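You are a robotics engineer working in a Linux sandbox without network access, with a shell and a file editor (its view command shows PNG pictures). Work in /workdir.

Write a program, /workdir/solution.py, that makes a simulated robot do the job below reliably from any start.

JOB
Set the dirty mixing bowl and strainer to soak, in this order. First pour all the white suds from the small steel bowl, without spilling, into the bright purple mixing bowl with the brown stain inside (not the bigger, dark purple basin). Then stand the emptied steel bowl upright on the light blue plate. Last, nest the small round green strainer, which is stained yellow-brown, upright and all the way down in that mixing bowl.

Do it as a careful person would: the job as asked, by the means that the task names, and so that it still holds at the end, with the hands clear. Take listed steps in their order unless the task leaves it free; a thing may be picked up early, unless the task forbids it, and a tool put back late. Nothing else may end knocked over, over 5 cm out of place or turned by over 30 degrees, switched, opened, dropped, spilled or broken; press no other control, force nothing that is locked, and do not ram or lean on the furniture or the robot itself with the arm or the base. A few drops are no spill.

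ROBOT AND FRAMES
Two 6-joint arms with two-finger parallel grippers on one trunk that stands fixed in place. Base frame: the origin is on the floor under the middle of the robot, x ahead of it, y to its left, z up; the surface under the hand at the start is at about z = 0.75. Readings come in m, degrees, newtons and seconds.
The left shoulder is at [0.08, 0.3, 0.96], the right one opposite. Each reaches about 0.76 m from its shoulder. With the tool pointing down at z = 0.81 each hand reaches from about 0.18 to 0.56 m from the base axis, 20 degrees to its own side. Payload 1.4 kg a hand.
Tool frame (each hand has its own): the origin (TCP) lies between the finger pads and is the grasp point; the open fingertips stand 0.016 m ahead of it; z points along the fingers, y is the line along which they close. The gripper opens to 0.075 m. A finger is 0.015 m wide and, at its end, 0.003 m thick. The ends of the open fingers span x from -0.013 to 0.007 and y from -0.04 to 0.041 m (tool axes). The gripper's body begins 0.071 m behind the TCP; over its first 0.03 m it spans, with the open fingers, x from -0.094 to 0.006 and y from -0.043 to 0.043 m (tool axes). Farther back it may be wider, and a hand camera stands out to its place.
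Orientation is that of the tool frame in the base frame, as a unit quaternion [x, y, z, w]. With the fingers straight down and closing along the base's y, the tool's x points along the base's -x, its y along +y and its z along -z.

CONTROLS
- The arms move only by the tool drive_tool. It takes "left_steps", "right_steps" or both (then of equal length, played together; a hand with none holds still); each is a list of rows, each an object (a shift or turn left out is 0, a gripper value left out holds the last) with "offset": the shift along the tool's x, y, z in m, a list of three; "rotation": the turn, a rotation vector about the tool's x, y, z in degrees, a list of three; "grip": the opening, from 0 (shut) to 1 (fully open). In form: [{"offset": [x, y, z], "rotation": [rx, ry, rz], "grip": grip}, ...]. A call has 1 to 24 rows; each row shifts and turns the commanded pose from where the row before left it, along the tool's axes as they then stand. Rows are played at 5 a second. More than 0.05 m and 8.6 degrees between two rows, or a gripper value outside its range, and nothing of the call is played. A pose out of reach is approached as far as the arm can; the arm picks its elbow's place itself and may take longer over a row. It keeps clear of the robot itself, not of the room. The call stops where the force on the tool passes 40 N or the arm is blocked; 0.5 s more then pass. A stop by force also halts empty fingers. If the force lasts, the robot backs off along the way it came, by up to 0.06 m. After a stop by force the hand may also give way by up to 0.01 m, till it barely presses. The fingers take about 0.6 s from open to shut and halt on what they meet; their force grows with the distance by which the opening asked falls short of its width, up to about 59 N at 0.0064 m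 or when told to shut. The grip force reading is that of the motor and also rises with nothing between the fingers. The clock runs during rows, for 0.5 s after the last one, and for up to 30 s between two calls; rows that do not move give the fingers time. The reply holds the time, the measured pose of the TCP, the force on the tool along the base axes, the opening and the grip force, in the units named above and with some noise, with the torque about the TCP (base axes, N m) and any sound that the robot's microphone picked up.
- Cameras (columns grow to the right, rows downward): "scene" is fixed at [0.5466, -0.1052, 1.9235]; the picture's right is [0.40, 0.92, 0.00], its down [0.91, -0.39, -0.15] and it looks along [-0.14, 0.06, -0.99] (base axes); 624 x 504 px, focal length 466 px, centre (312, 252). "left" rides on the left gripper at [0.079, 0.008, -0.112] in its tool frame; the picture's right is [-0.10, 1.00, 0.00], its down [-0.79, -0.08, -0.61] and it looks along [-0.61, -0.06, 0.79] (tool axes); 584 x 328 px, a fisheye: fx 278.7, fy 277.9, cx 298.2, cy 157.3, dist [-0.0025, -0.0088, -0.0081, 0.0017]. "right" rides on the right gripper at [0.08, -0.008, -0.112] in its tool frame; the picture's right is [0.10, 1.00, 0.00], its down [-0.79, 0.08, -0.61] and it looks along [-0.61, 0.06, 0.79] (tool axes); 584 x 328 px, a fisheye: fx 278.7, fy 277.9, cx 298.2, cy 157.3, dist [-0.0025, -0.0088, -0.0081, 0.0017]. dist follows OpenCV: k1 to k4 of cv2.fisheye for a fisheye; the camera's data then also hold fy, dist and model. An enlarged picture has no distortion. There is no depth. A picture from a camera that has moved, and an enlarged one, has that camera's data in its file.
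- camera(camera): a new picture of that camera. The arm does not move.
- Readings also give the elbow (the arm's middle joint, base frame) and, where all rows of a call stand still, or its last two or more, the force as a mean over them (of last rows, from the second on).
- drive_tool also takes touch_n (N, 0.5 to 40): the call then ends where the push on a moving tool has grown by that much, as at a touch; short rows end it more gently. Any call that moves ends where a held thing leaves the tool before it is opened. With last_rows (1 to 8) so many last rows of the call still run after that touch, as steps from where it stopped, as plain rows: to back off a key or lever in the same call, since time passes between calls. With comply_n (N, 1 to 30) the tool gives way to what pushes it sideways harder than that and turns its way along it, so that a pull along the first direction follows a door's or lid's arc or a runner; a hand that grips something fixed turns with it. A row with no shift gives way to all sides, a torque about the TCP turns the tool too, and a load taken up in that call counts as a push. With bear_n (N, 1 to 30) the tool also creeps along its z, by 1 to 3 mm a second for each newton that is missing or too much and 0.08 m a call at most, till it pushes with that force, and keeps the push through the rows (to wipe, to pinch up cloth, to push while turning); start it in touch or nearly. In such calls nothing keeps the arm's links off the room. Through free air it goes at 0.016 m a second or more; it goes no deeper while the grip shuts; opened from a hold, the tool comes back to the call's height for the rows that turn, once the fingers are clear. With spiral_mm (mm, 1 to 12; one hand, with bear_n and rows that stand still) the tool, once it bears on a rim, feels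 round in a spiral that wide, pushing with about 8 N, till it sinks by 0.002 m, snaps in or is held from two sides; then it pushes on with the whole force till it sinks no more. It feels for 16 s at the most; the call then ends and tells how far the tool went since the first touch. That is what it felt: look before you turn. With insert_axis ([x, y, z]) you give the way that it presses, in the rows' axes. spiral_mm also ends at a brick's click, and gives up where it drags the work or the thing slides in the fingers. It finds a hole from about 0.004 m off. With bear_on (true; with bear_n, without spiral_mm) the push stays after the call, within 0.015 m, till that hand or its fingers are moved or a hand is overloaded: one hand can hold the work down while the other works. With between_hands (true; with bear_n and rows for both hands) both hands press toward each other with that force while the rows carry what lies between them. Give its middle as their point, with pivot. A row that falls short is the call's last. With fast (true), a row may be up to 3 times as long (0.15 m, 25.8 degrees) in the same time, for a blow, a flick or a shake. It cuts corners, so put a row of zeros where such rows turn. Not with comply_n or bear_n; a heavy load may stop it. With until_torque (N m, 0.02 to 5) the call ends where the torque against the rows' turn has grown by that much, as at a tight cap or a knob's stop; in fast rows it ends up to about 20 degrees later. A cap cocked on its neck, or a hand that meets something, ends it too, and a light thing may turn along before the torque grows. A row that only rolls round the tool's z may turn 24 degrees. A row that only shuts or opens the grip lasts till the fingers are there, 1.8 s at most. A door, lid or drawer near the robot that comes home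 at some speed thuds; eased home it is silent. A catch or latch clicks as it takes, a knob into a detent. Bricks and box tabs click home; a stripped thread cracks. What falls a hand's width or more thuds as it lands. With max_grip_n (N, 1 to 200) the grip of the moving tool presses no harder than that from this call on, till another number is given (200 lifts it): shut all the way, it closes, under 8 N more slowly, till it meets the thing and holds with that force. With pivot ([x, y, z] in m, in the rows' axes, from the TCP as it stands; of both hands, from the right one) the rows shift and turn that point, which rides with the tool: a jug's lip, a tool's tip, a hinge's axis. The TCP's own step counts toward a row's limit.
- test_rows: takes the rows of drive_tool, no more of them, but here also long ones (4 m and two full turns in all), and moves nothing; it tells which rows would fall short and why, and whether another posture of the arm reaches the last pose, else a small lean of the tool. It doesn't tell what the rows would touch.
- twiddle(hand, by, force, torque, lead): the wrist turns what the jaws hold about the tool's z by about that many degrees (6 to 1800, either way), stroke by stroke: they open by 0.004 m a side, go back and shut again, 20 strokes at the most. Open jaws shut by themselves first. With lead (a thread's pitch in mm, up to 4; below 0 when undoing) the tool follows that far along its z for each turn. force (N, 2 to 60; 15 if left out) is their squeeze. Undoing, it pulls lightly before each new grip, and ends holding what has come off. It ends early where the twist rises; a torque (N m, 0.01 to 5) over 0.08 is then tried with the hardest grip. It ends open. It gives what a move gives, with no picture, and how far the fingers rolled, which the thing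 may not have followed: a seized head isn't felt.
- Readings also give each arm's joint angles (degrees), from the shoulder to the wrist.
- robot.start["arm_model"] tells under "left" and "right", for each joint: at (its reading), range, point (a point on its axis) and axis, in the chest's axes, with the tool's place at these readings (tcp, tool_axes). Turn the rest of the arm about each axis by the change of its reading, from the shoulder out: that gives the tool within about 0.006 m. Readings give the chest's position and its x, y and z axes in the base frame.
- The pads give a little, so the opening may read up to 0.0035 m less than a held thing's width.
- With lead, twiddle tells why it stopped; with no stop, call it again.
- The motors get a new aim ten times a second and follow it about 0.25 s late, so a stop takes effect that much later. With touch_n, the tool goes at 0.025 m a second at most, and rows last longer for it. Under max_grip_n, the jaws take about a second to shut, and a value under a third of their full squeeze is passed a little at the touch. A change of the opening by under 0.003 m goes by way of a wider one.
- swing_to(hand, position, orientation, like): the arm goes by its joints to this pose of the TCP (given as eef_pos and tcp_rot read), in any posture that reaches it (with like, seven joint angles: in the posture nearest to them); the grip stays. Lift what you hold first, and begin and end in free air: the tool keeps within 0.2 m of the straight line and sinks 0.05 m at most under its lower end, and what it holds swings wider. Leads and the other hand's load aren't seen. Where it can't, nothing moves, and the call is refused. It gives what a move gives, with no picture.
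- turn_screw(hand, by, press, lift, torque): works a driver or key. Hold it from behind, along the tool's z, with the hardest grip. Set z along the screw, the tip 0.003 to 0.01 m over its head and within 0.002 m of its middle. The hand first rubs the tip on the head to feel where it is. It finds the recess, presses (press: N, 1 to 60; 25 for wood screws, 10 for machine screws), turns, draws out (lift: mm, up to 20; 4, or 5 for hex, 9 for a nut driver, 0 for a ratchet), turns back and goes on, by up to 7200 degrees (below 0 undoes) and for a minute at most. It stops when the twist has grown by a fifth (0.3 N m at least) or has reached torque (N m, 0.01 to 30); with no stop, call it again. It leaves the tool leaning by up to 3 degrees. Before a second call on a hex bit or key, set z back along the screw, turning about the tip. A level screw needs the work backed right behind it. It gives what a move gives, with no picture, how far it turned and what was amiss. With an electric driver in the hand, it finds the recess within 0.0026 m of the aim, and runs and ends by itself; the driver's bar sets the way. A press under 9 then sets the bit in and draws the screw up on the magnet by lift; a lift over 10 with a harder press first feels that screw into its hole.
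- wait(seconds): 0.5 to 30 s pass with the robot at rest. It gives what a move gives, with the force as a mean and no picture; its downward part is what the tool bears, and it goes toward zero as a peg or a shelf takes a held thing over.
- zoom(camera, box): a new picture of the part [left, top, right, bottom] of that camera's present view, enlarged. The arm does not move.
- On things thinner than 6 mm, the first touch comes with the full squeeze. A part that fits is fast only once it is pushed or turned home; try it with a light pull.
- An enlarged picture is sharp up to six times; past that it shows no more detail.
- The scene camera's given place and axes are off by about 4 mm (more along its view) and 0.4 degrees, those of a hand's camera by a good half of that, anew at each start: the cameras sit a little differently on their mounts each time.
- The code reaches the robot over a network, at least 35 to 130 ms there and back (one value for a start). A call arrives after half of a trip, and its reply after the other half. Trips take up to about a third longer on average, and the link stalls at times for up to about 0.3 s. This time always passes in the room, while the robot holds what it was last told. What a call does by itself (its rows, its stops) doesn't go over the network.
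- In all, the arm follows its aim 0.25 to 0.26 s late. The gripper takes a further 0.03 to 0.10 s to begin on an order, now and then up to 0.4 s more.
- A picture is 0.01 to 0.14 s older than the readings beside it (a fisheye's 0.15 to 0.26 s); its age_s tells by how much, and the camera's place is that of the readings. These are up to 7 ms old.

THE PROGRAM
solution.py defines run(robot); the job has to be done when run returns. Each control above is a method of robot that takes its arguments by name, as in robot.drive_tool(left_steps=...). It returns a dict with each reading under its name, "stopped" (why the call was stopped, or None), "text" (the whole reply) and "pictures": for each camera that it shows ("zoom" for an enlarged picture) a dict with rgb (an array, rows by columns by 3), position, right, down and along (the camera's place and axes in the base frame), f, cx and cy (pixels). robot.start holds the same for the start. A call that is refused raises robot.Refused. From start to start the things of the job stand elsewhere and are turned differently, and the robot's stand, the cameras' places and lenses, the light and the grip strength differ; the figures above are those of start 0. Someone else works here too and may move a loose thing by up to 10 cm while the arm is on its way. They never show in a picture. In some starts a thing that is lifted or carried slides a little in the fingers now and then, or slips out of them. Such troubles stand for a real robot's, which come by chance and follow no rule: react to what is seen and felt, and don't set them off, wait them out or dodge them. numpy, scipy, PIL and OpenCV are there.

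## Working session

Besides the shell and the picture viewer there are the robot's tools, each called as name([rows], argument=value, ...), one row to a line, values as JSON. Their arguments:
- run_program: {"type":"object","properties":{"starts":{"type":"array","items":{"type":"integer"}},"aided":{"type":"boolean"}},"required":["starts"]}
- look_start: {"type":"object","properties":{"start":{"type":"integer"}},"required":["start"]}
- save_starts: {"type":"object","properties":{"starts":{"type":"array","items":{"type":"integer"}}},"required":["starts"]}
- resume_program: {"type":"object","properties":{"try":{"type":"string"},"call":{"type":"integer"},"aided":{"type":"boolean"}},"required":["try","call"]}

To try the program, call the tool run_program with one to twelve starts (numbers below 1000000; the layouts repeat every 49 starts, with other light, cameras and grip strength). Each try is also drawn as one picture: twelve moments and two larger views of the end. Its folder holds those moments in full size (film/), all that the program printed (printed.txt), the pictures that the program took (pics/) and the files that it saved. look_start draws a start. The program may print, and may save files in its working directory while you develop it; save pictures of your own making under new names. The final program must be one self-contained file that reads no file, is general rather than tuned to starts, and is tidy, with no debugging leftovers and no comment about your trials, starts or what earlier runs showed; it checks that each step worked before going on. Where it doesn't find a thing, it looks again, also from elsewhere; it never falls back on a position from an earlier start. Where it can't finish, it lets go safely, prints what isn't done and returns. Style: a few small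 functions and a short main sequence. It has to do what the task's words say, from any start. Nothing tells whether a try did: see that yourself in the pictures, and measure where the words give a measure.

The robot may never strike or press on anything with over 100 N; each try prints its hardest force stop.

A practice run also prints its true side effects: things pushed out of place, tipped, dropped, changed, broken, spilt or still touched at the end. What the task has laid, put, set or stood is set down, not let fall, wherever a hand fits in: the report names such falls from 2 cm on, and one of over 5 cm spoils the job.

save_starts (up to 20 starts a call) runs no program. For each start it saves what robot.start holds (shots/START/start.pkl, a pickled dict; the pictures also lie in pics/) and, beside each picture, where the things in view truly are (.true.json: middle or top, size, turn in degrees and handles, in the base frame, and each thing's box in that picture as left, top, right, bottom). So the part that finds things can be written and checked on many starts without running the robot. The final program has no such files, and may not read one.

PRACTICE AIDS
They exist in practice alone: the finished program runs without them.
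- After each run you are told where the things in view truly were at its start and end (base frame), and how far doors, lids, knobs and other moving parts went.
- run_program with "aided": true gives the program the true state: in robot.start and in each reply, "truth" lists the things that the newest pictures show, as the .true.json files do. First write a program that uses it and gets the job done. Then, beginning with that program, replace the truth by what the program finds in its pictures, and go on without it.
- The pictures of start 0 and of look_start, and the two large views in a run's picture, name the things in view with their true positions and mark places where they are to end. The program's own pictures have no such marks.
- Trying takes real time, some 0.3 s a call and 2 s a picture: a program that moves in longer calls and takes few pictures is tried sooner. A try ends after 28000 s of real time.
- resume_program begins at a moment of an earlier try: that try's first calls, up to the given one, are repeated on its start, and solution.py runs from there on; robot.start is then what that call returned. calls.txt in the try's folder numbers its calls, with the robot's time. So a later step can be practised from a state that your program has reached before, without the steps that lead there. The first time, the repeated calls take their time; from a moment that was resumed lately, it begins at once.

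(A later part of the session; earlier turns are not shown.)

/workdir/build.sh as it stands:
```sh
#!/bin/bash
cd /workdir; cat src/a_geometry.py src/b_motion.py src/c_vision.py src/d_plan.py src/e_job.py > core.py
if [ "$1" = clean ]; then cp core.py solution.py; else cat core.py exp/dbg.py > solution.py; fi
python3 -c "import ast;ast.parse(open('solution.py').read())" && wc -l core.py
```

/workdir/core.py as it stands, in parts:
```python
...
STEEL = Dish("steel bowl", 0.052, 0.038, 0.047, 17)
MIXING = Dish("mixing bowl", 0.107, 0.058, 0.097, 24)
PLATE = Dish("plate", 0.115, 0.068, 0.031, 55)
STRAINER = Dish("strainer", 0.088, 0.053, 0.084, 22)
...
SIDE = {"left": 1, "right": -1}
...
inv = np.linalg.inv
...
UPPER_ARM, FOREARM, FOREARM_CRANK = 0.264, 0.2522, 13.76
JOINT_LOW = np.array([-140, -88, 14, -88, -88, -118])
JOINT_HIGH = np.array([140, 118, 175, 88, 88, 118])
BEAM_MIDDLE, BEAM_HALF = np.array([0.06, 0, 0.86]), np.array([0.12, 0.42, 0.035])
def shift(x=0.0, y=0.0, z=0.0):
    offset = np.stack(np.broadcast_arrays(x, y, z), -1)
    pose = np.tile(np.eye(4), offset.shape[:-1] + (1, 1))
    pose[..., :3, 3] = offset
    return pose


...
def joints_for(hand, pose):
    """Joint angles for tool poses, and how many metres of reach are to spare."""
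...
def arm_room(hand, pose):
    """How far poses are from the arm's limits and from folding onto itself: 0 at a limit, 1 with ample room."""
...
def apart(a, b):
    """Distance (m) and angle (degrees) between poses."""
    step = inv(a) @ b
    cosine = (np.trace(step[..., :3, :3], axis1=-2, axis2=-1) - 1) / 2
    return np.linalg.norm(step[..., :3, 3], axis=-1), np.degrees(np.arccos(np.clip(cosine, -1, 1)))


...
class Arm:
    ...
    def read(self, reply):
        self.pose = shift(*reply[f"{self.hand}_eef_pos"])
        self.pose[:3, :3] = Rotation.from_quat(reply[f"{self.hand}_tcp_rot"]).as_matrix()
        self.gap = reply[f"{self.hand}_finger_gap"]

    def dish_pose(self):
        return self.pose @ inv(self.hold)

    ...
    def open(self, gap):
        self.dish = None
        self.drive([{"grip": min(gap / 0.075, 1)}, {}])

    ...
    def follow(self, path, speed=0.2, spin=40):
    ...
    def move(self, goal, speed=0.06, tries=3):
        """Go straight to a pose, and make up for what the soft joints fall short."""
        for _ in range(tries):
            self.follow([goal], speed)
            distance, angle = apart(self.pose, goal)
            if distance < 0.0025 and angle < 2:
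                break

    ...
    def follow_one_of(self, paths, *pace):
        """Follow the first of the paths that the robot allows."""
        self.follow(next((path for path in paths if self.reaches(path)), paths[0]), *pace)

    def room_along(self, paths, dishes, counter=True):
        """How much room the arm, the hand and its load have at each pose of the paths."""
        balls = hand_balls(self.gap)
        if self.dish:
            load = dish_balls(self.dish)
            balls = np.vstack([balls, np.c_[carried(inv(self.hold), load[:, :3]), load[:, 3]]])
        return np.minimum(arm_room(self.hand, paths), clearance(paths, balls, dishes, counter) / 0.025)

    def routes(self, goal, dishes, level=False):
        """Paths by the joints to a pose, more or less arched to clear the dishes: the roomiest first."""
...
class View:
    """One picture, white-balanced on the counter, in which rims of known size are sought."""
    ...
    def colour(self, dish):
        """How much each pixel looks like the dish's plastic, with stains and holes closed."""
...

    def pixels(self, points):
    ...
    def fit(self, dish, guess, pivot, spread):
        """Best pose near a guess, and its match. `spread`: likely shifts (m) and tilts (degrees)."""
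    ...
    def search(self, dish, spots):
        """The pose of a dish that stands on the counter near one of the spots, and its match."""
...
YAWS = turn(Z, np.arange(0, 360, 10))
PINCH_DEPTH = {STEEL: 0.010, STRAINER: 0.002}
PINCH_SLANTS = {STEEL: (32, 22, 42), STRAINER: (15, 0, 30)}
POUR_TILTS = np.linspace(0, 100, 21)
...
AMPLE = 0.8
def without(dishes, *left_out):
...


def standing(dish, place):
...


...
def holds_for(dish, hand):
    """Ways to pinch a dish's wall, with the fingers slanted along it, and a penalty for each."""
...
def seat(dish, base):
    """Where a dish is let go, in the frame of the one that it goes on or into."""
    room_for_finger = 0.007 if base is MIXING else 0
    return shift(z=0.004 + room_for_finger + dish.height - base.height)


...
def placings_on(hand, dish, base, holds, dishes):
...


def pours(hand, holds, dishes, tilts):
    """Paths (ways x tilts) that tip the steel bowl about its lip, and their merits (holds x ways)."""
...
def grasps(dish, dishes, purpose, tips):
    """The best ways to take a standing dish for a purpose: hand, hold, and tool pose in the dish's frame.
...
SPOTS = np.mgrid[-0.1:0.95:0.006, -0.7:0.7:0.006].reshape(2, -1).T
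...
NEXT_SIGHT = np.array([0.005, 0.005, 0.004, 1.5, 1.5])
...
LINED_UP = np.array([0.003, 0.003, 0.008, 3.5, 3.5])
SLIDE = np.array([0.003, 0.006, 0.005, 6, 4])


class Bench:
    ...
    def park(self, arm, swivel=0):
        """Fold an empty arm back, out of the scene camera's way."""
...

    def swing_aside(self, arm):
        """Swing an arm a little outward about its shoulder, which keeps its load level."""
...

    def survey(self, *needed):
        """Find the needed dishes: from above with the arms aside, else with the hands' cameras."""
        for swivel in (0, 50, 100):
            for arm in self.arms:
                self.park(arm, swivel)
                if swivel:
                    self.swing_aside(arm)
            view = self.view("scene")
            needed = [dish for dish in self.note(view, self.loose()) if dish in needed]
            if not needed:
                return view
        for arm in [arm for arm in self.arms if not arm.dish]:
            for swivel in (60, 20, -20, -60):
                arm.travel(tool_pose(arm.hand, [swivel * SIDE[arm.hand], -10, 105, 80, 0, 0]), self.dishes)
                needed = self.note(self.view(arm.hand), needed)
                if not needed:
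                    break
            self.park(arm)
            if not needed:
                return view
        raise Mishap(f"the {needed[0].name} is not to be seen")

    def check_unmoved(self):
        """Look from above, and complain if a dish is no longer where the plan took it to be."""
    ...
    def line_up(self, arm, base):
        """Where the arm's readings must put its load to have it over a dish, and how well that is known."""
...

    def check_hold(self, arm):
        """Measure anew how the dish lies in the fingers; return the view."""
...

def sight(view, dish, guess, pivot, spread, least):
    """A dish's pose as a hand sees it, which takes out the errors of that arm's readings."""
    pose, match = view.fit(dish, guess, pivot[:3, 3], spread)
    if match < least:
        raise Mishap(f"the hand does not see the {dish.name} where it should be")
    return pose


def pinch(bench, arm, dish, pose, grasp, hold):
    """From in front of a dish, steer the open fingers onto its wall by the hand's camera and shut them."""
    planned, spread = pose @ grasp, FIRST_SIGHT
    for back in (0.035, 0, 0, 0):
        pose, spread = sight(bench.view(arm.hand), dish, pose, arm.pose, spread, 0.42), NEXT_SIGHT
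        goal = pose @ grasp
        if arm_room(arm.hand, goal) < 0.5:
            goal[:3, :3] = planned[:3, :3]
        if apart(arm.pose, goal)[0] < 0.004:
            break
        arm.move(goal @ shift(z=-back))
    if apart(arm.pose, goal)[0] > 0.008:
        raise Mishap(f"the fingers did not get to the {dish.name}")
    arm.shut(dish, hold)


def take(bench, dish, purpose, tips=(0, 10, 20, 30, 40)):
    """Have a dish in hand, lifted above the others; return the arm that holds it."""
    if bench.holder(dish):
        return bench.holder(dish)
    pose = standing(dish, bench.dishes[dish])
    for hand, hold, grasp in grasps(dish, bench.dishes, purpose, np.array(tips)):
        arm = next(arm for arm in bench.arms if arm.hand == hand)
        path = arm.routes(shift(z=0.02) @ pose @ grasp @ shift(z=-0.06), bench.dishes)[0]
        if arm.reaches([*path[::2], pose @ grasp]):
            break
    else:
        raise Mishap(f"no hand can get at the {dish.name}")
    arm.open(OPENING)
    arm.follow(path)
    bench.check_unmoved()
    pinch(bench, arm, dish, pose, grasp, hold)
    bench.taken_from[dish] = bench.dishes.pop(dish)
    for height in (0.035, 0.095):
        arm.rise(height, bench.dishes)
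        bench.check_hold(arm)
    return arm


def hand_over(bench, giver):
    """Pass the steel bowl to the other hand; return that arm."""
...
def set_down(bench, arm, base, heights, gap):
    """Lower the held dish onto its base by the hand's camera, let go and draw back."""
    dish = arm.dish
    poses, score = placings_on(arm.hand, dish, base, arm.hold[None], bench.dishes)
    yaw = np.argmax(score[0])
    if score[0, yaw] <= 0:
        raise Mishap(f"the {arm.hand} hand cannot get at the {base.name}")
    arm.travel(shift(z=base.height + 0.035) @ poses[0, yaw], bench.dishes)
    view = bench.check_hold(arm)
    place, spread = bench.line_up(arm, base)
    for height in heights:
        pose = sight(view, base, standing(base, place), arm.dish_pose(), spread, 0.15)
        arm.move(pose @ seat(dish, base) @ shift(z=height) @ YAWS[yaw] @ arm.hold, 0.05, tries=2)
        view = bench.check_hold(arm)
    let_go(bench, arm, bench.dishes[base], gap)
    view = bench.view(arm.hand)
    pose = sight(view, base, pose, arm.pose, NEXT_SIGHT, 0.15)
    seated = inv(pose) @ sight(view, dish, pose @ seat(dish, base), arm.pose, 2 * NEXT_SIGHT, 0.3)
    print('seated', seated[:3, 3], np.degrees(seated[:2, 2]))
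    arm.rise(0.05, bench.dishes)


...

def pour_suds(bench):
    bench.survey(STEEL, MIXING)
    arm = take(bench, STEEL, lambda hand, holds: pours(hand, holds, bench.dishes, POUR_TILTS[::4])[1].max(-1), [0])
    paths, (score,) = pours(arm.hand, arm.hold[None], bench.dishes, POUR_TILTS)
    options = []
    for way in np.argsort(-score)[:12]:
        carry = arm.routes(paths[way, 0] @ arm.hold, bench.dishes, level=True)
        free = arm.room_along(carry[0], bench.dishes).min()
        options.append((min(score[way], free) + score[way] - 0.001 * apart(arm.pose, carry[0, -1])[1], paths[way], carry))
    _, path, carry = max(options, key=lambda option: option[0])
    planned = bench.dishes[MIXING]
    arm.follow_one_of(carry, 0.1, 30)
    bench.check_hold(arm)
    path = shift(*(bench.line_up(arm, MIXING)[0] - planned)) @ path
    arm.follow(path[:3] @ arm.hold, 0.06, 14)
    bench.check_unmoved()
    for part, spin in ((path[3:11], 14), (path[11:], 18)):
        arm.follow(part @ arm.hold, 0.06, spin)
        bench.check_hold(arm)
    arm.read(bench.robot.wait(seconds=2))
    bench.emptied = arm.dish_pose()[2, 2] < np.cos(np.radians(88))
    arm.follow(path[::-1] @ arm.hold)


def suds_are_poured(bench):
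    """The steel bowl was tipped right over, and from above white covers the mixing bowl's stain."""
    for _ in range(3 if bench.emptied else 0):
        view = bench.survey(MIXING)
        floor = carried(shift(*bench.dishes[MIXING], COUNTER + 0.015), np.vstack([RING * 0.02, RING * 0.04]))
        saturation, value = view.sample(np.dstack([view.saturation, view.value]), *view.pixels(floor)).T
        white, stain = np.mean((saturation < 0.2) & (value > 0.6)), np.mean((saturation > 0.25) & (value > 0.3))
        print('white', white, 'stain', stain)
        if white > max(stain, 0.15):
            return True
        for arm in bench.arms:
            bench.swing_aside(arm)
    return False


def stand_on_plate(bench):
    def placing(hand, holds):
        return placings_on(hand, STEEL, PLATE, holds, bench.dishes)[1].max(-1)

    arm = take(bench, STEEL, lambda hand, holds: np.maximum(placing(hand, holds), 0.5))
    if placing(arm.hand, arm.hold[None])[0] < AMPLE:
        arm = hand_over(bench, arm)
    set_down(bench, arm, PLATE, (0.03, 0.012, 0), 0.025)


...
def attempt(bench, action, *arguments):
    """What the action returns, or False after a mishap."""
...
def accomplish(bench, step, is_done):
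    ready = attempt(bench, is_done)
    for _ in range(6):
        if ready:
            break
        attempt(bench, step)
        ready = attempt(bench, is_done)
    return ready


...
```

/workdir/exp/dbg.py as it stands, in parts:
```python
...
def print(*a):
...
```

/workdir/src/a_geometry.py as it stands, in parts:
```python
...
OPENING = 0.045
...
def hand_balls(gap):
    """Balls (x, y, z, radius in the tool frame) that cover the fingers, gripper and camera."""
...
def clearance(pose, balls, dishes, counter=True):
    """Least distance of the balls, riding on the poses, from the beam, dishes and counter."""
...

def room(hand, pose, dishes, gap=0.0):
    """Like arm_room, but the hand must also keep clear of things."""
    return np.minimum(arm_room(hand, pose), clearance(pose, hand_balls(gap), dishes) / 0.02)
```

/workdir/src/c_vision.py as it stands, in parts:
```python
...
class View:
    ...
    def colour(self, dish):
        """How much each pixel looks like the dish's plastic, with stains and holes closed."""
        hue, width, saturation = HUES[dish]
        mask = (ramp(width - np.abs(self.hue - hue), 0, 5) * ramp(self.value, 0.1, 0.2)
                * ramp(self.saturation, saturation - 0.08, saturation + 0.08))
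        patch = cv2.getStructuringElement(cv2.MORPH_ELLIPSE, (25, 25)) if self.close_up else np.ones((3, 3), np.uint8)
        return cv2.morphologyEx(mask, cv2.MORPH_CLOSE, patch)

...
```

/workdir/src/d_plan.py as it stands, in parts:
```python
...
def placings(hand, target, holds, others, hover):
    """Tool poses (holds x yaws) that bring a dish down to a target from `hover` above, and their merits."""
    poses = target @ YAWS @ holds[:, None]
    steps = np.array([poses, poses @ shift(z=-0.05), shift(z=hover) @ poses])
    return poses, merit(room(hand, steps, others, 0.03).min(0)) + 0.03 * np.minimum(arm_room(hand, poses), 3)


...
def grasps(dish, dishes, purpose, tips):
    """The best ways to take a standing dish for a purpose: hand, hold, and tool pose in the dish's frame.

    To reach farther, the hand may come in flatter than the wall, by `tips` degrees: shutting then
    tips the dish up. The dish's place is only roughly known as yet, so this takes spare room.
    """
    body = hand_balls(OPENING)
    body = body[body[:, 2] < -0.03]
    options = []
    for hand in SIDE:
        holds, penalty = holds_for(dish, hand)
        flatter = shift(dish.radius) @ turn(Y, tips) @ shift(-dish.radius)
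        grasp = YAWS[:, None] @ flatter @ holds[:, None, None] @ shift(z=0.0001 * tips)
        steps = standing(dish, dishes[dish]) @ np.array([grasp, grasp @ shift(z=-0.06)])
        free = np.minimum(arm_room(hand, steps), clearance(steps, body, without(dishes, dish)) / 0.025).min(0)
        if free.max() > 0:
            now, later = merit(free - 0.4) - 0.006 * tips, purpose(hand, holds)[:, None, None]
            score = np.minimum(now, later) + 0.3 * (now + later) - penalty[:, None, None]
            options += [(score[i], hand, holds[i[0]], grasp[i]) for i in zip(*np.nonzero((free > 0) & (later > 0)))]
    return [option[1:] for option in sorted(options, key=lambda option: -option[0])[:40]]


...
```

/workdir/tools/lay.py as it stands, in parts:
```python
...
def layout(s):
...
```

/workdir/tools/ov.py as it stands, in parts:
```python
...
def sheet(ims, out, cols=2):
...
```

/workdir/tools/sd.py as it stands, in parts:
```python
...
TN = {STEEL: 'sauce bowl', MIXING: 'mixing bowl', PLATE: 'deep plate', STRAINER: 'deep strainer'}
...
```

```bash
cd /workdir; ./build.sh; cat > tools/pl.py <<'EOF'
import sys, pickle, json, glob, numpy as np, cv2
sys.path.insert(0, '/workdir'); sys.path.insert(0, '/workdir/tools')
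from core import *
import core as c, ov
ims = []
for s in (0, 5, 16, 37, 45, 22):
    st = pickle.load(open(f'shots/{s}/start.pkl', 'rb')); v = View(st['pictures']['scene'])
    P, m = v.search(PLATE, SPOTS); u, w = v.pixels(P[:3, 3]); u, w = int(u), int(w)
    def crop(im): return cv2.resize(cv2.copyMakeBorder(im, 70, 70, 70, 70, 0)[w:w + 140, u:u + 140], None, fx=2, fy=2, interpolation=0)
    rgb = st['pictures']['scene']['rgb']; y, x = np.mgrid[:rgb.shape[0], :rgb.shape[1]]; r = np.hypot(x - u, y - w); sel = (r < 42) & (v.saturation > .2) & (v.hue > 150) & (v.hue < 250)
    print(s, round(m, 2), np.percentile(v.hue[sel], [2, 10, 50, 90, 98]).round(), np.percentile(v.saturation[sel], [10, 50, 90]).round(2))
    ims += [crop(rgb), crop(np.dstack([v.colour(PLATE) * 255] * 3).astype(np.uint8))]
ov.sheet(ims, 'view/a.png', 4)
EOF
python3 tools/pl.py
```

```text
795 core.py
0 0.58 [195. 198. 201. 202. 204.] [0.27 0.45 0.6 ]
5 0.53 [194. 198. 200. 202. 203.] [0.27 0.48 0.63]
16 0.43 [197. 199. 201. 202. 203.] [0.27 0.45 0.62]
37 0.5 [195. 199. 201. 202. 203.] [0.29 0.47 0.61]
45 0.61 [195. 199. 201. 203. 205.] [0.28 0.5  0.64]
22 0.63 [197. 199. 201. 203. 204.] [0.28 0.49 0.64]
```

View /workdir/view/a.png

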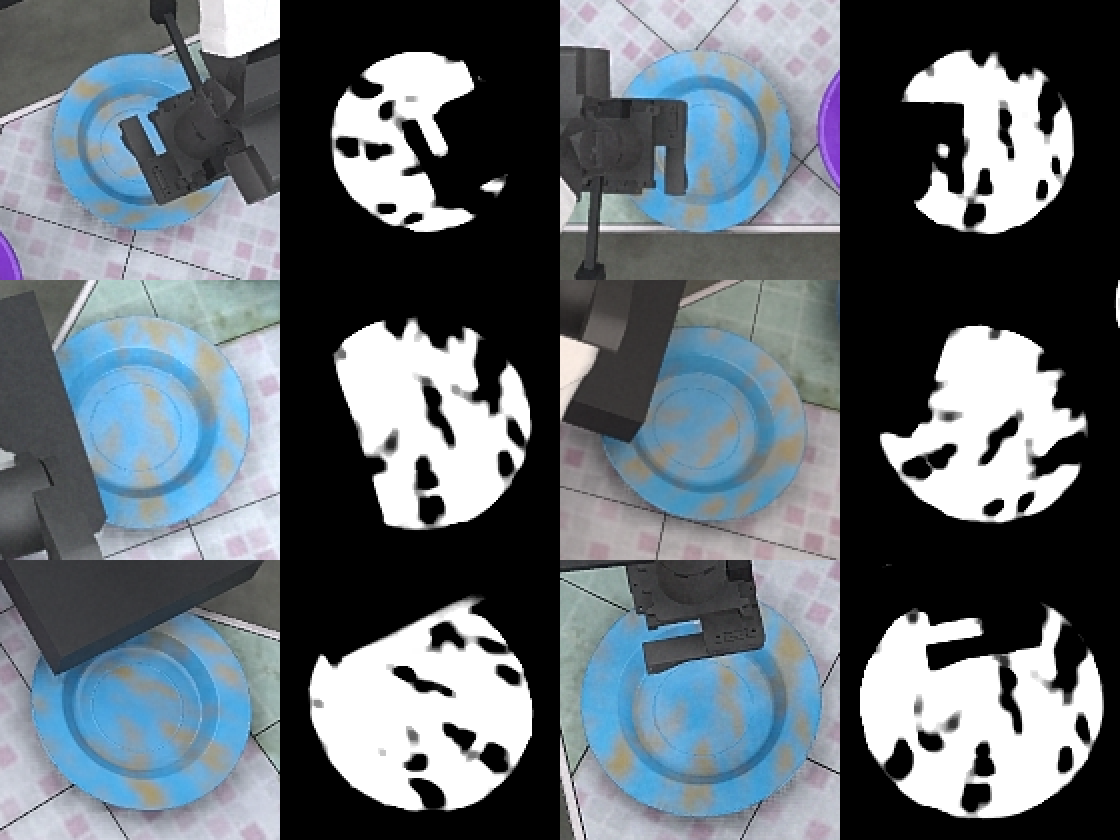

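```bash
cd /workdir; python3 - <<'EOF'
p='/workdir/src/c_vision.py'; s=open(p).read()
s=s.replace('''        patch = cv2.getStructuringElement(cv2.MORPH_ELLIPSE, (25, 25)) if self.close_up else np.ones((3, 3), np.uint8)
''','''        patch = cv2.getStructuringElement(cv2.MORPH_ELLIPSE, (25, 25) if self.close_up else (15, 15))
''')
open(p,'w').write(s)
EOF
./build.sh; cat > tools/pl2.py <<'EOF'
import sys, pickle, json, glob, numpy as np, cv2
sys.path.insert(0, '/workdir'); sys.path.insert(0, '/workdir/tools')
from core import *
from sd import TN
from multiprocessing import Pool
np.set_printoptions(precision=2, suppress=True, linewidth=200)
def one(s):
    st = pickle.load(open(f'shots/{s}/start.pkl', 'rb')); v = View(st['pictures']['scene'])
    T = json.load(open(glob.glob(f'shots/{s}/**/*scene*.true.json', recursive=True)[0])); T = T['things'] if isinstance(T, dict) else T
    T = {t['name']: t for t in T}; r = []
    for d in (MIXING, PLATE, STRAINER):
        P, m = v.search(d, SPOTS); r.append([m, *(1000 * (P[:2, 3] - T[TN[d]]['centre'][:2]))])
    return r
R = np.array(Pool(2).map(one, range(49)))
for i, n in enumerate('mix plate str'.split()): print(n, np.sort(R[:, i, 0])[[0, 1, 2, 5, 24, 48]], np.abs(R[:, i, 1:]).max(0), (R[:, i, 1:] - R[:, 0, 1:]).mean(0), (R[:, i, 1:] - R[:, 0, 1:]).std(0))
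EOF
python3 tools/pl2.py
```

```text
795 core.py
mix [0.51 0.54 0.58 0.84 0.96 0.99] [17.68 14.65] [0. 0.] [0. 0.]
plate [0.38 0.41 0.42 0.46 0.59 0.74] [19.76 18.64] [ 0.16 -2.31] [1.49 1.42]
str [0.87 0.88 0.89 0.9  0.95 0.97] [20.32 15.1 ] [-0.92 -0.31] [1.38 1.18]
```

```bash
cd /workdir; for r in 0.113 0.111; do sed -i "s/PLATE = Dish(\"plate\", [0-9.]*,/PLATE = Dish(\"plate\", $r,/" src/a_geometry.py; ./build.sh; python3 tools/pl2.py | grep plate; python3 tools/sd3.py 0 | tail -4; done
```

```text
795 core.py
plate [0.3  0.34 0.35 0.44 0.52 0.66] [20.64 20.18] [ 0.4  -3.01] [2.09 2.15]
plate [0. 0. 0. 2. 2.] 24
  mean [-1. -2. -5. 32.] [ 1. -4. -3. 34.] [ 2. -5. -3. 33.] 
  sd   [3. 6. 3. 5.] [4. 7. 1. 4.] [3. 7. 1. 4.] 
  max  [ 7. 11. 18. 40.] [ 9. 12.  6. 42.] [10. 13.  6. 39.] minmatch [23. 26. 24.]
795 core.py
plate [0.28 0.29 0.31 0.35 0.44 0.53] [ 26.08 383.61] [  1.33 -12.19] [ 4.52 53.75]
plate [0. 0. 0. 2. 2.] 24
  mean [-1. -1. -7. 30.] [ 2. -5. -5. 33.] [ 3. -6. -4. 33.] 
  sd   [2. 7. 1. 6.] [5. 8. 2. 4.] [4. 9. 2. 4.] 
  max  [ 4. 15.  8. 40.] [11. 14.  7. 42.] [12. 16.  7. 39.] minmatch [16. 25. 24.]
```

```bash
cd /workdir; for r in 0.117 0.119; do sed -i "s/PLATE = Dish(\"plate\", [0-9.]*,/PLATE = Dish(\"plate\", $r,/" src/a_geometry.py; ./build.sh; python3 tools/pl2.py | grep plate; python3 tools/sd3.py 0 | tail -4; done; grep -h -A8 '"deep plate"' shots/0/pics/*scene*.true.json | tr -d '\n ' | head -c 400
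```

```text
795 core.py
plate [0.37 0.37 0.4  0.46 0.57 0.77] [17.7  16.55] [-0.02 -1.72] [1.68 1.63]
plate [0. 0. 0. 2. 2.] 24
  mean [-1. -0. -0. 33.] [-1. -2.  1. 34.] [-0. -2. -0. 33.] 
  sd   [2. 3. 3. 4.] [2. 4. 2. 3.] [2. 5. 2. 4.] 
  max  [ 6.  7. 13. 40.] [ 5.  9.  8. 42.] [ 5.  8.  6. 39.] minmatch [25. 28. 24.]
795 core.py
plate [0.28 0.33 0.36 0.36 0.45 0.67] [17.84 14.66] [-0.43 -1.09] [2.4  2.88]
plate [0. 0. 0. 2. 2.] 24
  mean [-2.  1.  2. 33.] [-1. -0.  2. 34.] [-1. -0.  1. 33.] 
  sd   [2. 3. 3. 4.] [2. 3. 2. 3.] [2. 4. 2. 4.] 
  max  [ 7.  6. 11. 40.] [ 5.  7.  9. 43.] [ 5.  6.  7. 39.] minmatch [24. 28. 25.]
{"time_s":0.0,"things":[{"name":"saucebowl","centre":[0.506,-0.24,0.773],"size":[0.104,0.104,0.047],"yaw":-48.0,"tilt":0,"foot_top_z":[0.75,0.797],"box":[228,309,273,354]},{"name":"mixingbowl","centre":[0.459,-0.01,0.799],"size":[0.214,0.214,0.097],"yaw":101.0,"tilt":0,"foot_top_z":[0.75,0.847],"box":[286,227,378,319]},{"name":"deepplate","centre":[0.387,0.318,0.765],"size":[0.23,0.23,0.031],"yaw"
```

```bash
cd /workdir; sed -i "s/PLATE = Dish(\"plate\", [0-9.]*,/PLATE = Dish(\"plate\", 0.116,/" src/a_geometry.py
python3 - <<'EOF'
def sub(p, *pairs):
    s=open(p).read()
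    for a,b in pairs:
        assert s.count(a)==1, (a, s.count(a))
        s=s.replace(a,b)
    open(p,'w').write(s)
sub('src/a_geometry.py', ('-88, -88, -118])','-88, -80, -118])'), ('88, 88, 118])','88, 80, 118])'))
sub('src/d_plan.py', ('{STEEL: 0.010, STRAINER: 0.002}','{STEEL: 0.015, STRAINER: 0.005}'),
('''    """Where a dish is let go, in the frame of the one that it goes on or into."""
    room_for_finger = 0.007 if base is MIXING else 0
    return shift(z=0.004 + room_for_finger + dish.height - base.height)
''','''    """Where a dish rests, in the frame of the one that it goes on or into."""
    return shift(z=0.004 + dish.height - base.height)
'''))
sub('src/e_job.py',
('''    place, spread = bench.line_up(arm, base)
    for height in heights:
        pose = sight(view, base, standing(base, place), arm.dish_pose(), spread, 0.15)
        arm.move(pose @ seat(dish, base) @ shift(z=height) @ YAWS[yaw] @ arm.hold, 0.05, tries=2)
        view = bench.check_hold(arm)
''','''    place, spread = bench.line_up(arm, base)
    pose = standing(base, place)
    for height in heights:
        pose = sight(view, base, arm.dish_pose(), 0.15, (standing(base, place), spread), (pose, NEXT_SIGHT))
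        goal = seat(dish, base) @ YAWS[yaw] @ arm.hold
        goal[2, 3] = max(goal[2, 3] + 0.002, -FINGER_ROOM) + height
        arm.move(pose @ goal, 0.05, tries=2)
        view = bench.check_hold(arm)
'''),
('''    pose = sight(view, base, pose, arm.pose, NEXT_SIGHT, 0.15)
    seated = inv(pose) @ sight(view, dish, pose @ seat(dish, base), arm.pose, 2 * NEXT_SIGHT, 0.3)
''','''    pose = sight(view, base, arm.pose, 0.15, (pose, NEXT_SIGHT))
    seated = inv(pose) @ sight(view, dish, arm.pose, 0.3, (pose @ seat(dish, base), 2 * NEXT_SIGHT))
'''),
('''def sight(view, dish, guess, pivot, spread, least):
    """A dish's pose as a hand sees it, which takes out the errors of that arm's readings."""
    pose, match = view.fit(dish, guess, pivot[:3, 3], spread)
''','''def sight(view, dish, pivot, least, *guesses):
    """A dish's pose as a hand sees it, which takes out the errors of that arm's readings."""
    pose, match = max((view.fit(dish, guess, pivot[:3, 3], spread) for guess, spread in guesses), key=lambda fit: fit[1])
'''),
('sight(bench.view(arm.hand), dish, pose, arm.pose, spread, 0.42)','sight(bench.view(arm.hand), dish, arm.pose, 0.42, (pose, spread))'),
('SLIDE = np.array([0.003, 0.006, 0.005, 6, 4])\n','SLIDE = np.array([0.003, 0.006, 0.005, 6, 4])\nFINGER_ROOM = 0.003\n'),
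('''    if placing(arm.hand, arm.hold[None])[0] < AMPLE:
        arm = hand_over(bench, arm)
''','''    other = next(hand for hand in SIDE if hand != arm.hand)
    if placing(arm.hand, arm.hold[None])[0] < min(0.97, placing(other, holds_for(STEEL, other)[0]).max()):
        arm = hand_over(bench, arm)
'''),
('''        for swivel in (0, 50, 100):
            for arm in self.arms:
                self.park(arm, swivel)
                if swivel:
                    self.swing_aside(arm)
''','''        for look, swivel in enumerate(np.roll([0, 50, 100], -(self.misses // 2))):
            for arm in self.arms:
                self.park(arm, swivel)
                if look:
                    self.swing_aside(arm)
'''),
('in grasps(dish, bench.dishes, purpose, np.array(tips)):','in np.roll(options, -3 * (bench.misses // 2), 0):'),
('''    pose = standing(dish, bench.dishes[dish])
    for hand''','''    pose, options = standing(dish, bench.dishes[dish]), grasps(dish, bench.dishes, purpose, np.array(tips))
    for hand'''),
('np.roll(options, -3 * (bench.misses // 2), 0)','options[3 * (bench.misses // 2):] or options'),
('''    ready = attempt(bench, is_done)
    for _ in range(6):
        if ready:
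            break
        attempt(bench, step)
        ready = attempt(bench, is_done)
    return ready
''','''    for bench.misses in range(7):
        if attempt(bench, is_done):
            return True
        attempt(bench, step)
    return attempt(bench, is_done)
'''))
s=open('src/e_job.py').read()
a=s.index('def pour_suds'); b=s.index('def suds_are_poured')
s=s[:a]+'''def bring_to_pour(bench, arm, place):
    """Carry the steel bowl, level, to where it can be tipped over `place`; return the tool's path for that."""
    paths, (score,) = pours(arm.hand, arm.hold[None], {**bench.dishes, MIXING: place}, POUR_TILTS)
    paths = paths @ arm.hold
    score -= 0.001 * apart(arm.pose, paths[:, 0])[1]
    ways = np.argsort(-score)[:12]
    carries = [arm.routes(paths[way, 0], bench.dishes, level=True) for way in ways]
    free = [arm.room_along(carry[0], bench.dishes).min() for carry in carries]
    best = np.argmax(np.minimum(score[ways], free) + score[ways])
    arm.follow_one_of(carries[best], 0.1, 30)
    bench.check_hold(arm)
    return paths[ways[best]]


def pour_suds(bench):
    bench.survey(STEEL, MIXING)
    arm = take(bench, STEEL, lambda hand, holds: pours(hand, holds, bench.dishes, POUR_TILTS[::4])[1].max(-1), [0])
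    bring_to_pour(bench, arm, bench.dishes[MIXING])
    path = bring_to_pour(bench, arm, bench.line_up(arm, MIXING)[0])
    bench.check_unmoved()
    arm.follow(path[:11], 0.06, 14)
    arm.follow(path[11:], 0.06, 18)
    arm.read(bench.robot.wait(seconds=2))
    bench.check_hold(arm)
    bench.emptied = arm.dish_pose()[2, 2] < np.cos(np.radians(88))
    arm.follow(path[-2::-1])


'''+s[b:]
open('src/e_job.py','w').write(s)
EOF
./build.sh; cat > tools/feas4.py <<'EOF'
import sys; sys.path.insert(0, '/workdir'); sys.path.insert(0, '/workdir/tools')
from core import *
from lay import layout
from multiprocessing import Pool
def one(s):
    L = layout(s); D = dict(zip((STEEL, MIXING, PLATE, STRAINER), [np.array(p[:2]) for p in (L.values() if isinstance(L, dict) else L)]))
    hand, hold, grasp = grasps(STEEL, D, lambda h, H: pours(h, H, D, POUR_TILTS[::4])[1].max(-1), np.array([0]))[0]
    P = standing(STEEL, D[STEEL]) @ grasp
    paths, (sc,) = pours(hand, hold[None], D, POUR_TILTS); q = joints_for(hand, paths[np.argmax(sc)] @ hold)[0]
    pl = {h: placings_on(h, STEEL, PLATE, hold[None] if h == hand else holds_for(STEEL, h)[0], D)[1].max() for h in SIDE}
    D2 = without(D, STEEL); h2, hold2, g2 = grasps(STRAINER, D2, lambda h, H: placings_on(h, STRAINER, MIXING, H, D2)[1].max(-1), np.array([0, 10, 20, 30, 40]))[0]
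    P2 = standing(STRAINER, D[STRAINER]) @ g2
    return f"{s:2d} {hand[0]} grasp {arm_room(hand, P):.1f} pour {sc.max():.2f} yaw {np.abs(q[:, 4]).max():.0f} place L {pl['left']:.2f} R {pl['right']:.2f} | {h2[0]} {arm_room(h2, P2):.1f} tip {np.degrees(np.arccos((hold2 @ inv(g2))[2, 2].clip(-1, 1))):.0f} nest {placings_on(h2, STRAINER, MIXING, hold2[None], D2)[1].max():.2f}"
print('\n'.join(Pool(2).map(one, range(49))))
EOF
time python3 tools/feas4.py
```

```text
801 core.py
 0 r grasp 4.1 pour 0.87 yaw 62 place L 0.94 R -1.53 | r 1.3 tip 10 nest 1.07
 1 r grasp 3.3 pour 0.89 yaw 62 place L 0.94 R -4.18 | l 2.2 tip 0 nest 1.07
 2 r grasp 3.3 pour 0.86 yaw 68 place L 0.94 R -2.90 | l 2.2 tip 20 nest 1.07
 3 r grasp 2.5 pour 0.91 yaw 59 place L 0.94 R 0.91 | l 2.3 tip 20 nest 1.07
 4 r grasp 2.3 pour 0.89 yaw 61 place L 0.94 R -1.73 | l 1.6 tip 10 nest 1.07
 5 r grasp 3.0 pour 0.86 yaw 64 place L 0.94 R -1.22 | l 1.4 tip 20 nest 1.07
 6 r grasp 4.1 pour 0.88 yaw 61 place L 0.94 R -4.68 | l 2.8 tip 20 nest 1.07
 7 r grasp 4.7 pour 0.88 yaw 64 place L 0.94 R -3.56 | r 1.7 tip 30 nest 1.07
 8 r grasp 4.5 pour 0.92 yaw 55 place L 0.94 R -6.54 | r 1.1 tip 20 nest 1.07
 9 r grasp 2.3 pour 0.89 yaw 62 place L 0.94 R -4.30 | l 1.8 tip 20 nest 1.07
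10 r grasp 2.8 pour 0.91 yaw 58 place L 0.94 R -4.03 | l 1.8 tip 20 nest 1.07
11 r grasp 3.0 pour 0.89 yaw 62 place L 0.94 R -1.63 | r 1.7 tip 10 nest 1.07
12 r grasp 3.0 pour 0.86 yaw 59 place L 0.94 R -6.88 | l 1.0 tip 40 nest 1.07
13 r grasp 2.0 pour 0.89 yaw 61 place L 0.94 R -0.85 | r 2.9 tip 10 nest 1.07
14 r grasp 3.7 pour 0.84 yaw 70 place L 0.94 R -1.81 | l 2.0 tip 20 nest 1.07
15 r grasp 2.7 pour 0.87 yaw 65 place L 0.94 R -7.37 | l 2.0 tip 10 nest 1.07
16 l grasp 3.0 pour 0.83 yaw 66 place L 0.93 R -6.19 | l 4.3 tip 0 nest 0.97
17 r grasp 4.5 pour 0.87 yaw 66 place L 0.94 R 0.91 | l 1.6 tip 20 nest 1.07
18 r grasp 4.2 pour 0.91 yaw 57 place L 0.94 R 0.91 | r 2.7 tip 20 nest 1.07
19 r grasp 4.3 pour 0.86 yaw 69 place L 0.94 R -3.27 | l 1.7 tip 10 nest 1.07
20 r grasp 4.3 pour 0.86 yaw 68 place L 0.94 R -5.81 | l 1.8 tip 10 nest 1.07
21 r grasp 3.8 pour 0.89 yaw 61 place L 0.94 R -1.81 | l 2.2 tip 0 nest 1.07
22 r grasp 4.1 pour 0.92 yaw 57 place L 0.94 R -0.17 | r 1.4 tip 10 nest 1.07
23 r grasp 2.4 pour 0.89 yaw 63 place L 0.94 R 0.89 | r 2.0 tip 10 nest 1.07
24 l grasp 1.5 pour 0.89 yaw 59 place L 0.94 R -8.37 | l 1.3 tip 10 nest 1.07
25 r grasp 2.0 pour 0.89 yaw 61 place L 0.94 R -0.12 | l 2.2 tip 0 nest 1.07
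26 r grasp 6.3 pour 0.89 yaw 63 place L 0.94 R -2.33 | r 1.3 tip 20 nest 1.07
27 r grasp 3.9 pour 0.93 yaw 55 place L 0.94 R -3.02 | r 1.9 tip 10 nest 1.07
28 r grasp 3.7 pour 0.88 yaw 64 place L 0.94 R -1.58 | l 1.5 tip 20 nest 1.07
29 r grasp 3.1 pour 0.92 yaw 56 place L 0.94 R 0.09 | l 1.3 tip 30 nest 0.97
30 r grasp 2.9 pour 0.93 yaw 55 place L 0.94 R -4.23 | l 1.3 tip 30 nest 1.07
31 r grasp 2.6 pour 0.87 yaw 64 place L 0.94 R -1.88 | l 1.3 tip 10 nest 1.07
32 r grasp 4.6 pour 0.91 yaw 57 place L 0.94 R -0.99 | l 1.7 tip 20 nest 1.07
33 r grasp 4.0 pour 0.84 yaw 70 place L 0.94 R -2.12 | r 2.6 tip 10 nest 1.07
34 r grasp 4.4 pour 0.87 yaw 66 place L 0.94 R -1.23 | l 1.7 tip 30 nest 1.07
35 r grasp 3.8 pour 0.91 yaw 55 place L 0.94 R -0.86 | r 2.5 tip 10 nest 1.07
36 r grasp 5.7 pour 0.89 yaw 62 place L 0.94 R -5.50 | r 2.7 tip 20 nest 1.07
37 l grasp 2.5 pour 0.83 yaw 67 place L 0.94 R -5.81 | l 4.5 tip 0 nest 0.98
38 r grasp 3.8 pour 0.92 yaw 49 place L 0.94 R -3.77 | l 3.0 tip 20 nest 1.07
39 r grasp 3.1 pour 0.88 yaw 61 place L 0.94 R 0.84 | l 2.1 tip 20 nest 1.07
40 r grasp 3.8 pour 0.87 yaw 67 place L 0.94 R -0.32 | l 1.4 tip 0 nest 1.07
41 r grasp 3.4 pour 0.82 yaw 69 place L 0.94 R 0.94 | r 2.9 tip 0 nest 0.96
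42 r grasp 3.4 pour 0.90 yaw 60 place L 0.94 R -0.63 | r 1.4 tip 10 nest 1.07
43 r grasp 3.7 pour 0.88 yaw 64 place L 0.94 R -1.05 | r 2.1 tip 20 nest 1.07
44 r grasp 3.6 pour 0.86 yaw 68 place L 0.94 R -2.95 | l 2.2 tip 20 nest 1.07
45 l grasp 2.7 pour 0.83 yaw 67 place L 0.94 R -5.18 | l 4.2 tip 0 nest 0.97
46 r grasp 3.1 pour 0.89 yaw 61 place L 0.94 R -1.25 | l 1.2 tip 10 nest 1.07
47 r grasp 3.2 pour 0.88 yaw 64 place L 0.94 R 0.33 | l 1.5 tip 20 nest 1.07
48 r grasp 4.1 pour 0.86 yaw 68 place L 0.94 R -6.49 | l 2.0 tip 0 nest 1.07
real	0m3.890s
user	0m5.928s
sys	0m0.687s
```

```bash
cd /workdir; cat > tools/sub.py <<'EOF'
def sub(p, *pairs):
    p = '/workdir/' + p; s = open(p).read()
    for a, b in pairs:
        assert s.count(a) == 1, (a, s.count(a))
        s = s.replace(a, b)
    open(p, 'w').write(s)
EOF
python3 - <<'EOF'
import sys; sys.path.insert(0,'/workdir/tools')
from sub import sub
sub('src/a_geometry.py', ('''def room(hand, pose, dishes, gap=0.0):
    """Like arm_room, but the hand must also keep clear of things."""
    return np.minimum(arm_room(hand, pose), clearance(pose, hand_balls(gap), dishes) / 0.02)
''','''def room(hand, pose, dishes):
    """Like arm_room, but the hand behind its fingertips must also keep clear of things."""
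    balls = hand_balls(OPENING)
    return np.minimum(arm_room(hand, pose), clearance(pose, balls[balls[:, 2] < -0.03], dishes) / 0.022)
'''))
sub('src/d_plan.py', ('room(hand, steps, others, 0.03)','room(hand, steps, others)'),
('''    body = hand_balls(OPENING)
    body = body[body[:, 2] < -0.03]
''',''),
('np.minimum(arm_room(hand, steps), clearance(steps, body, without(dishes, dish)) / 0.025).min(0)','room(hand, steps, without(dishes, dish)).min(0)'))
sub('src/e_job.py', ('min(0.97, placing(other, holds_for(STEEL, other)[0]).max())','min(0.95, placing(other, holds_for(STEEL, other)[0]).max() - 0.03)'))
EOF
./build.sh; python3 tools/feas4.py | awk '$1==3||$1==16||$1==17||$1==18||$1==23||$1==24||$1==37||$1==41||$1==39||$1==12||$1==0'
```

```text
800 core.py
 0 r grasp 4.1 pour 0.87 yaw 62 place L 1.03 R -1.53 | r 1.3 tip 10 nest 1.07
 3 r grasp 2.5 pour 0.91 yaw 59 place L 1.03 R 0.94 | r 1.3 tip 10 nest 1.07
12 r grasp 3.0 pour 0.86 yaw 59 place L 1.03 R -6.88 | l 1.0 tip 40 nest 1.07
16 l grasp 3.0 pour 0.83 yaw 66 place L 1.01 R -6.19 | l 4.3 tip 0 nest 0.97
17 r grasp 4.5 pour 0.87 yaw 66 place L 1.03 R 0.94 | l 1.6 tip 20 nest 1.07
18 r grasp 4.2 pour 0.91 yaw 57 place L 1.03 R 0.94 | r 2.7 tip 20 nest 1.07
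23 r grasp 2.4 pour 0.89 yaw 63 place L 1.03 R 0.90 | r 2.0 tip 10 nest 1.07
24 l grasp 1.9 pour 0.89 yaw 59 place L 1.02 R -8.37 | l 1.5 tip 10 nest 1.07
37 l grasp 2.5 pour 0.83 yaw 67 place L 1.02 R -5.81 | l 4.5 tip 0 nest 0.98
39 r grasp 3.1 pour 0.88 yaw 61 place L 1.03 R 0.84 | l 2.1 tip 20 nest 1.07
41 r grasp 3.4 pour 0.82 yaw 69 place L 1.02 R 1.02 | r 4.4 tip 0 nest 0.96
```

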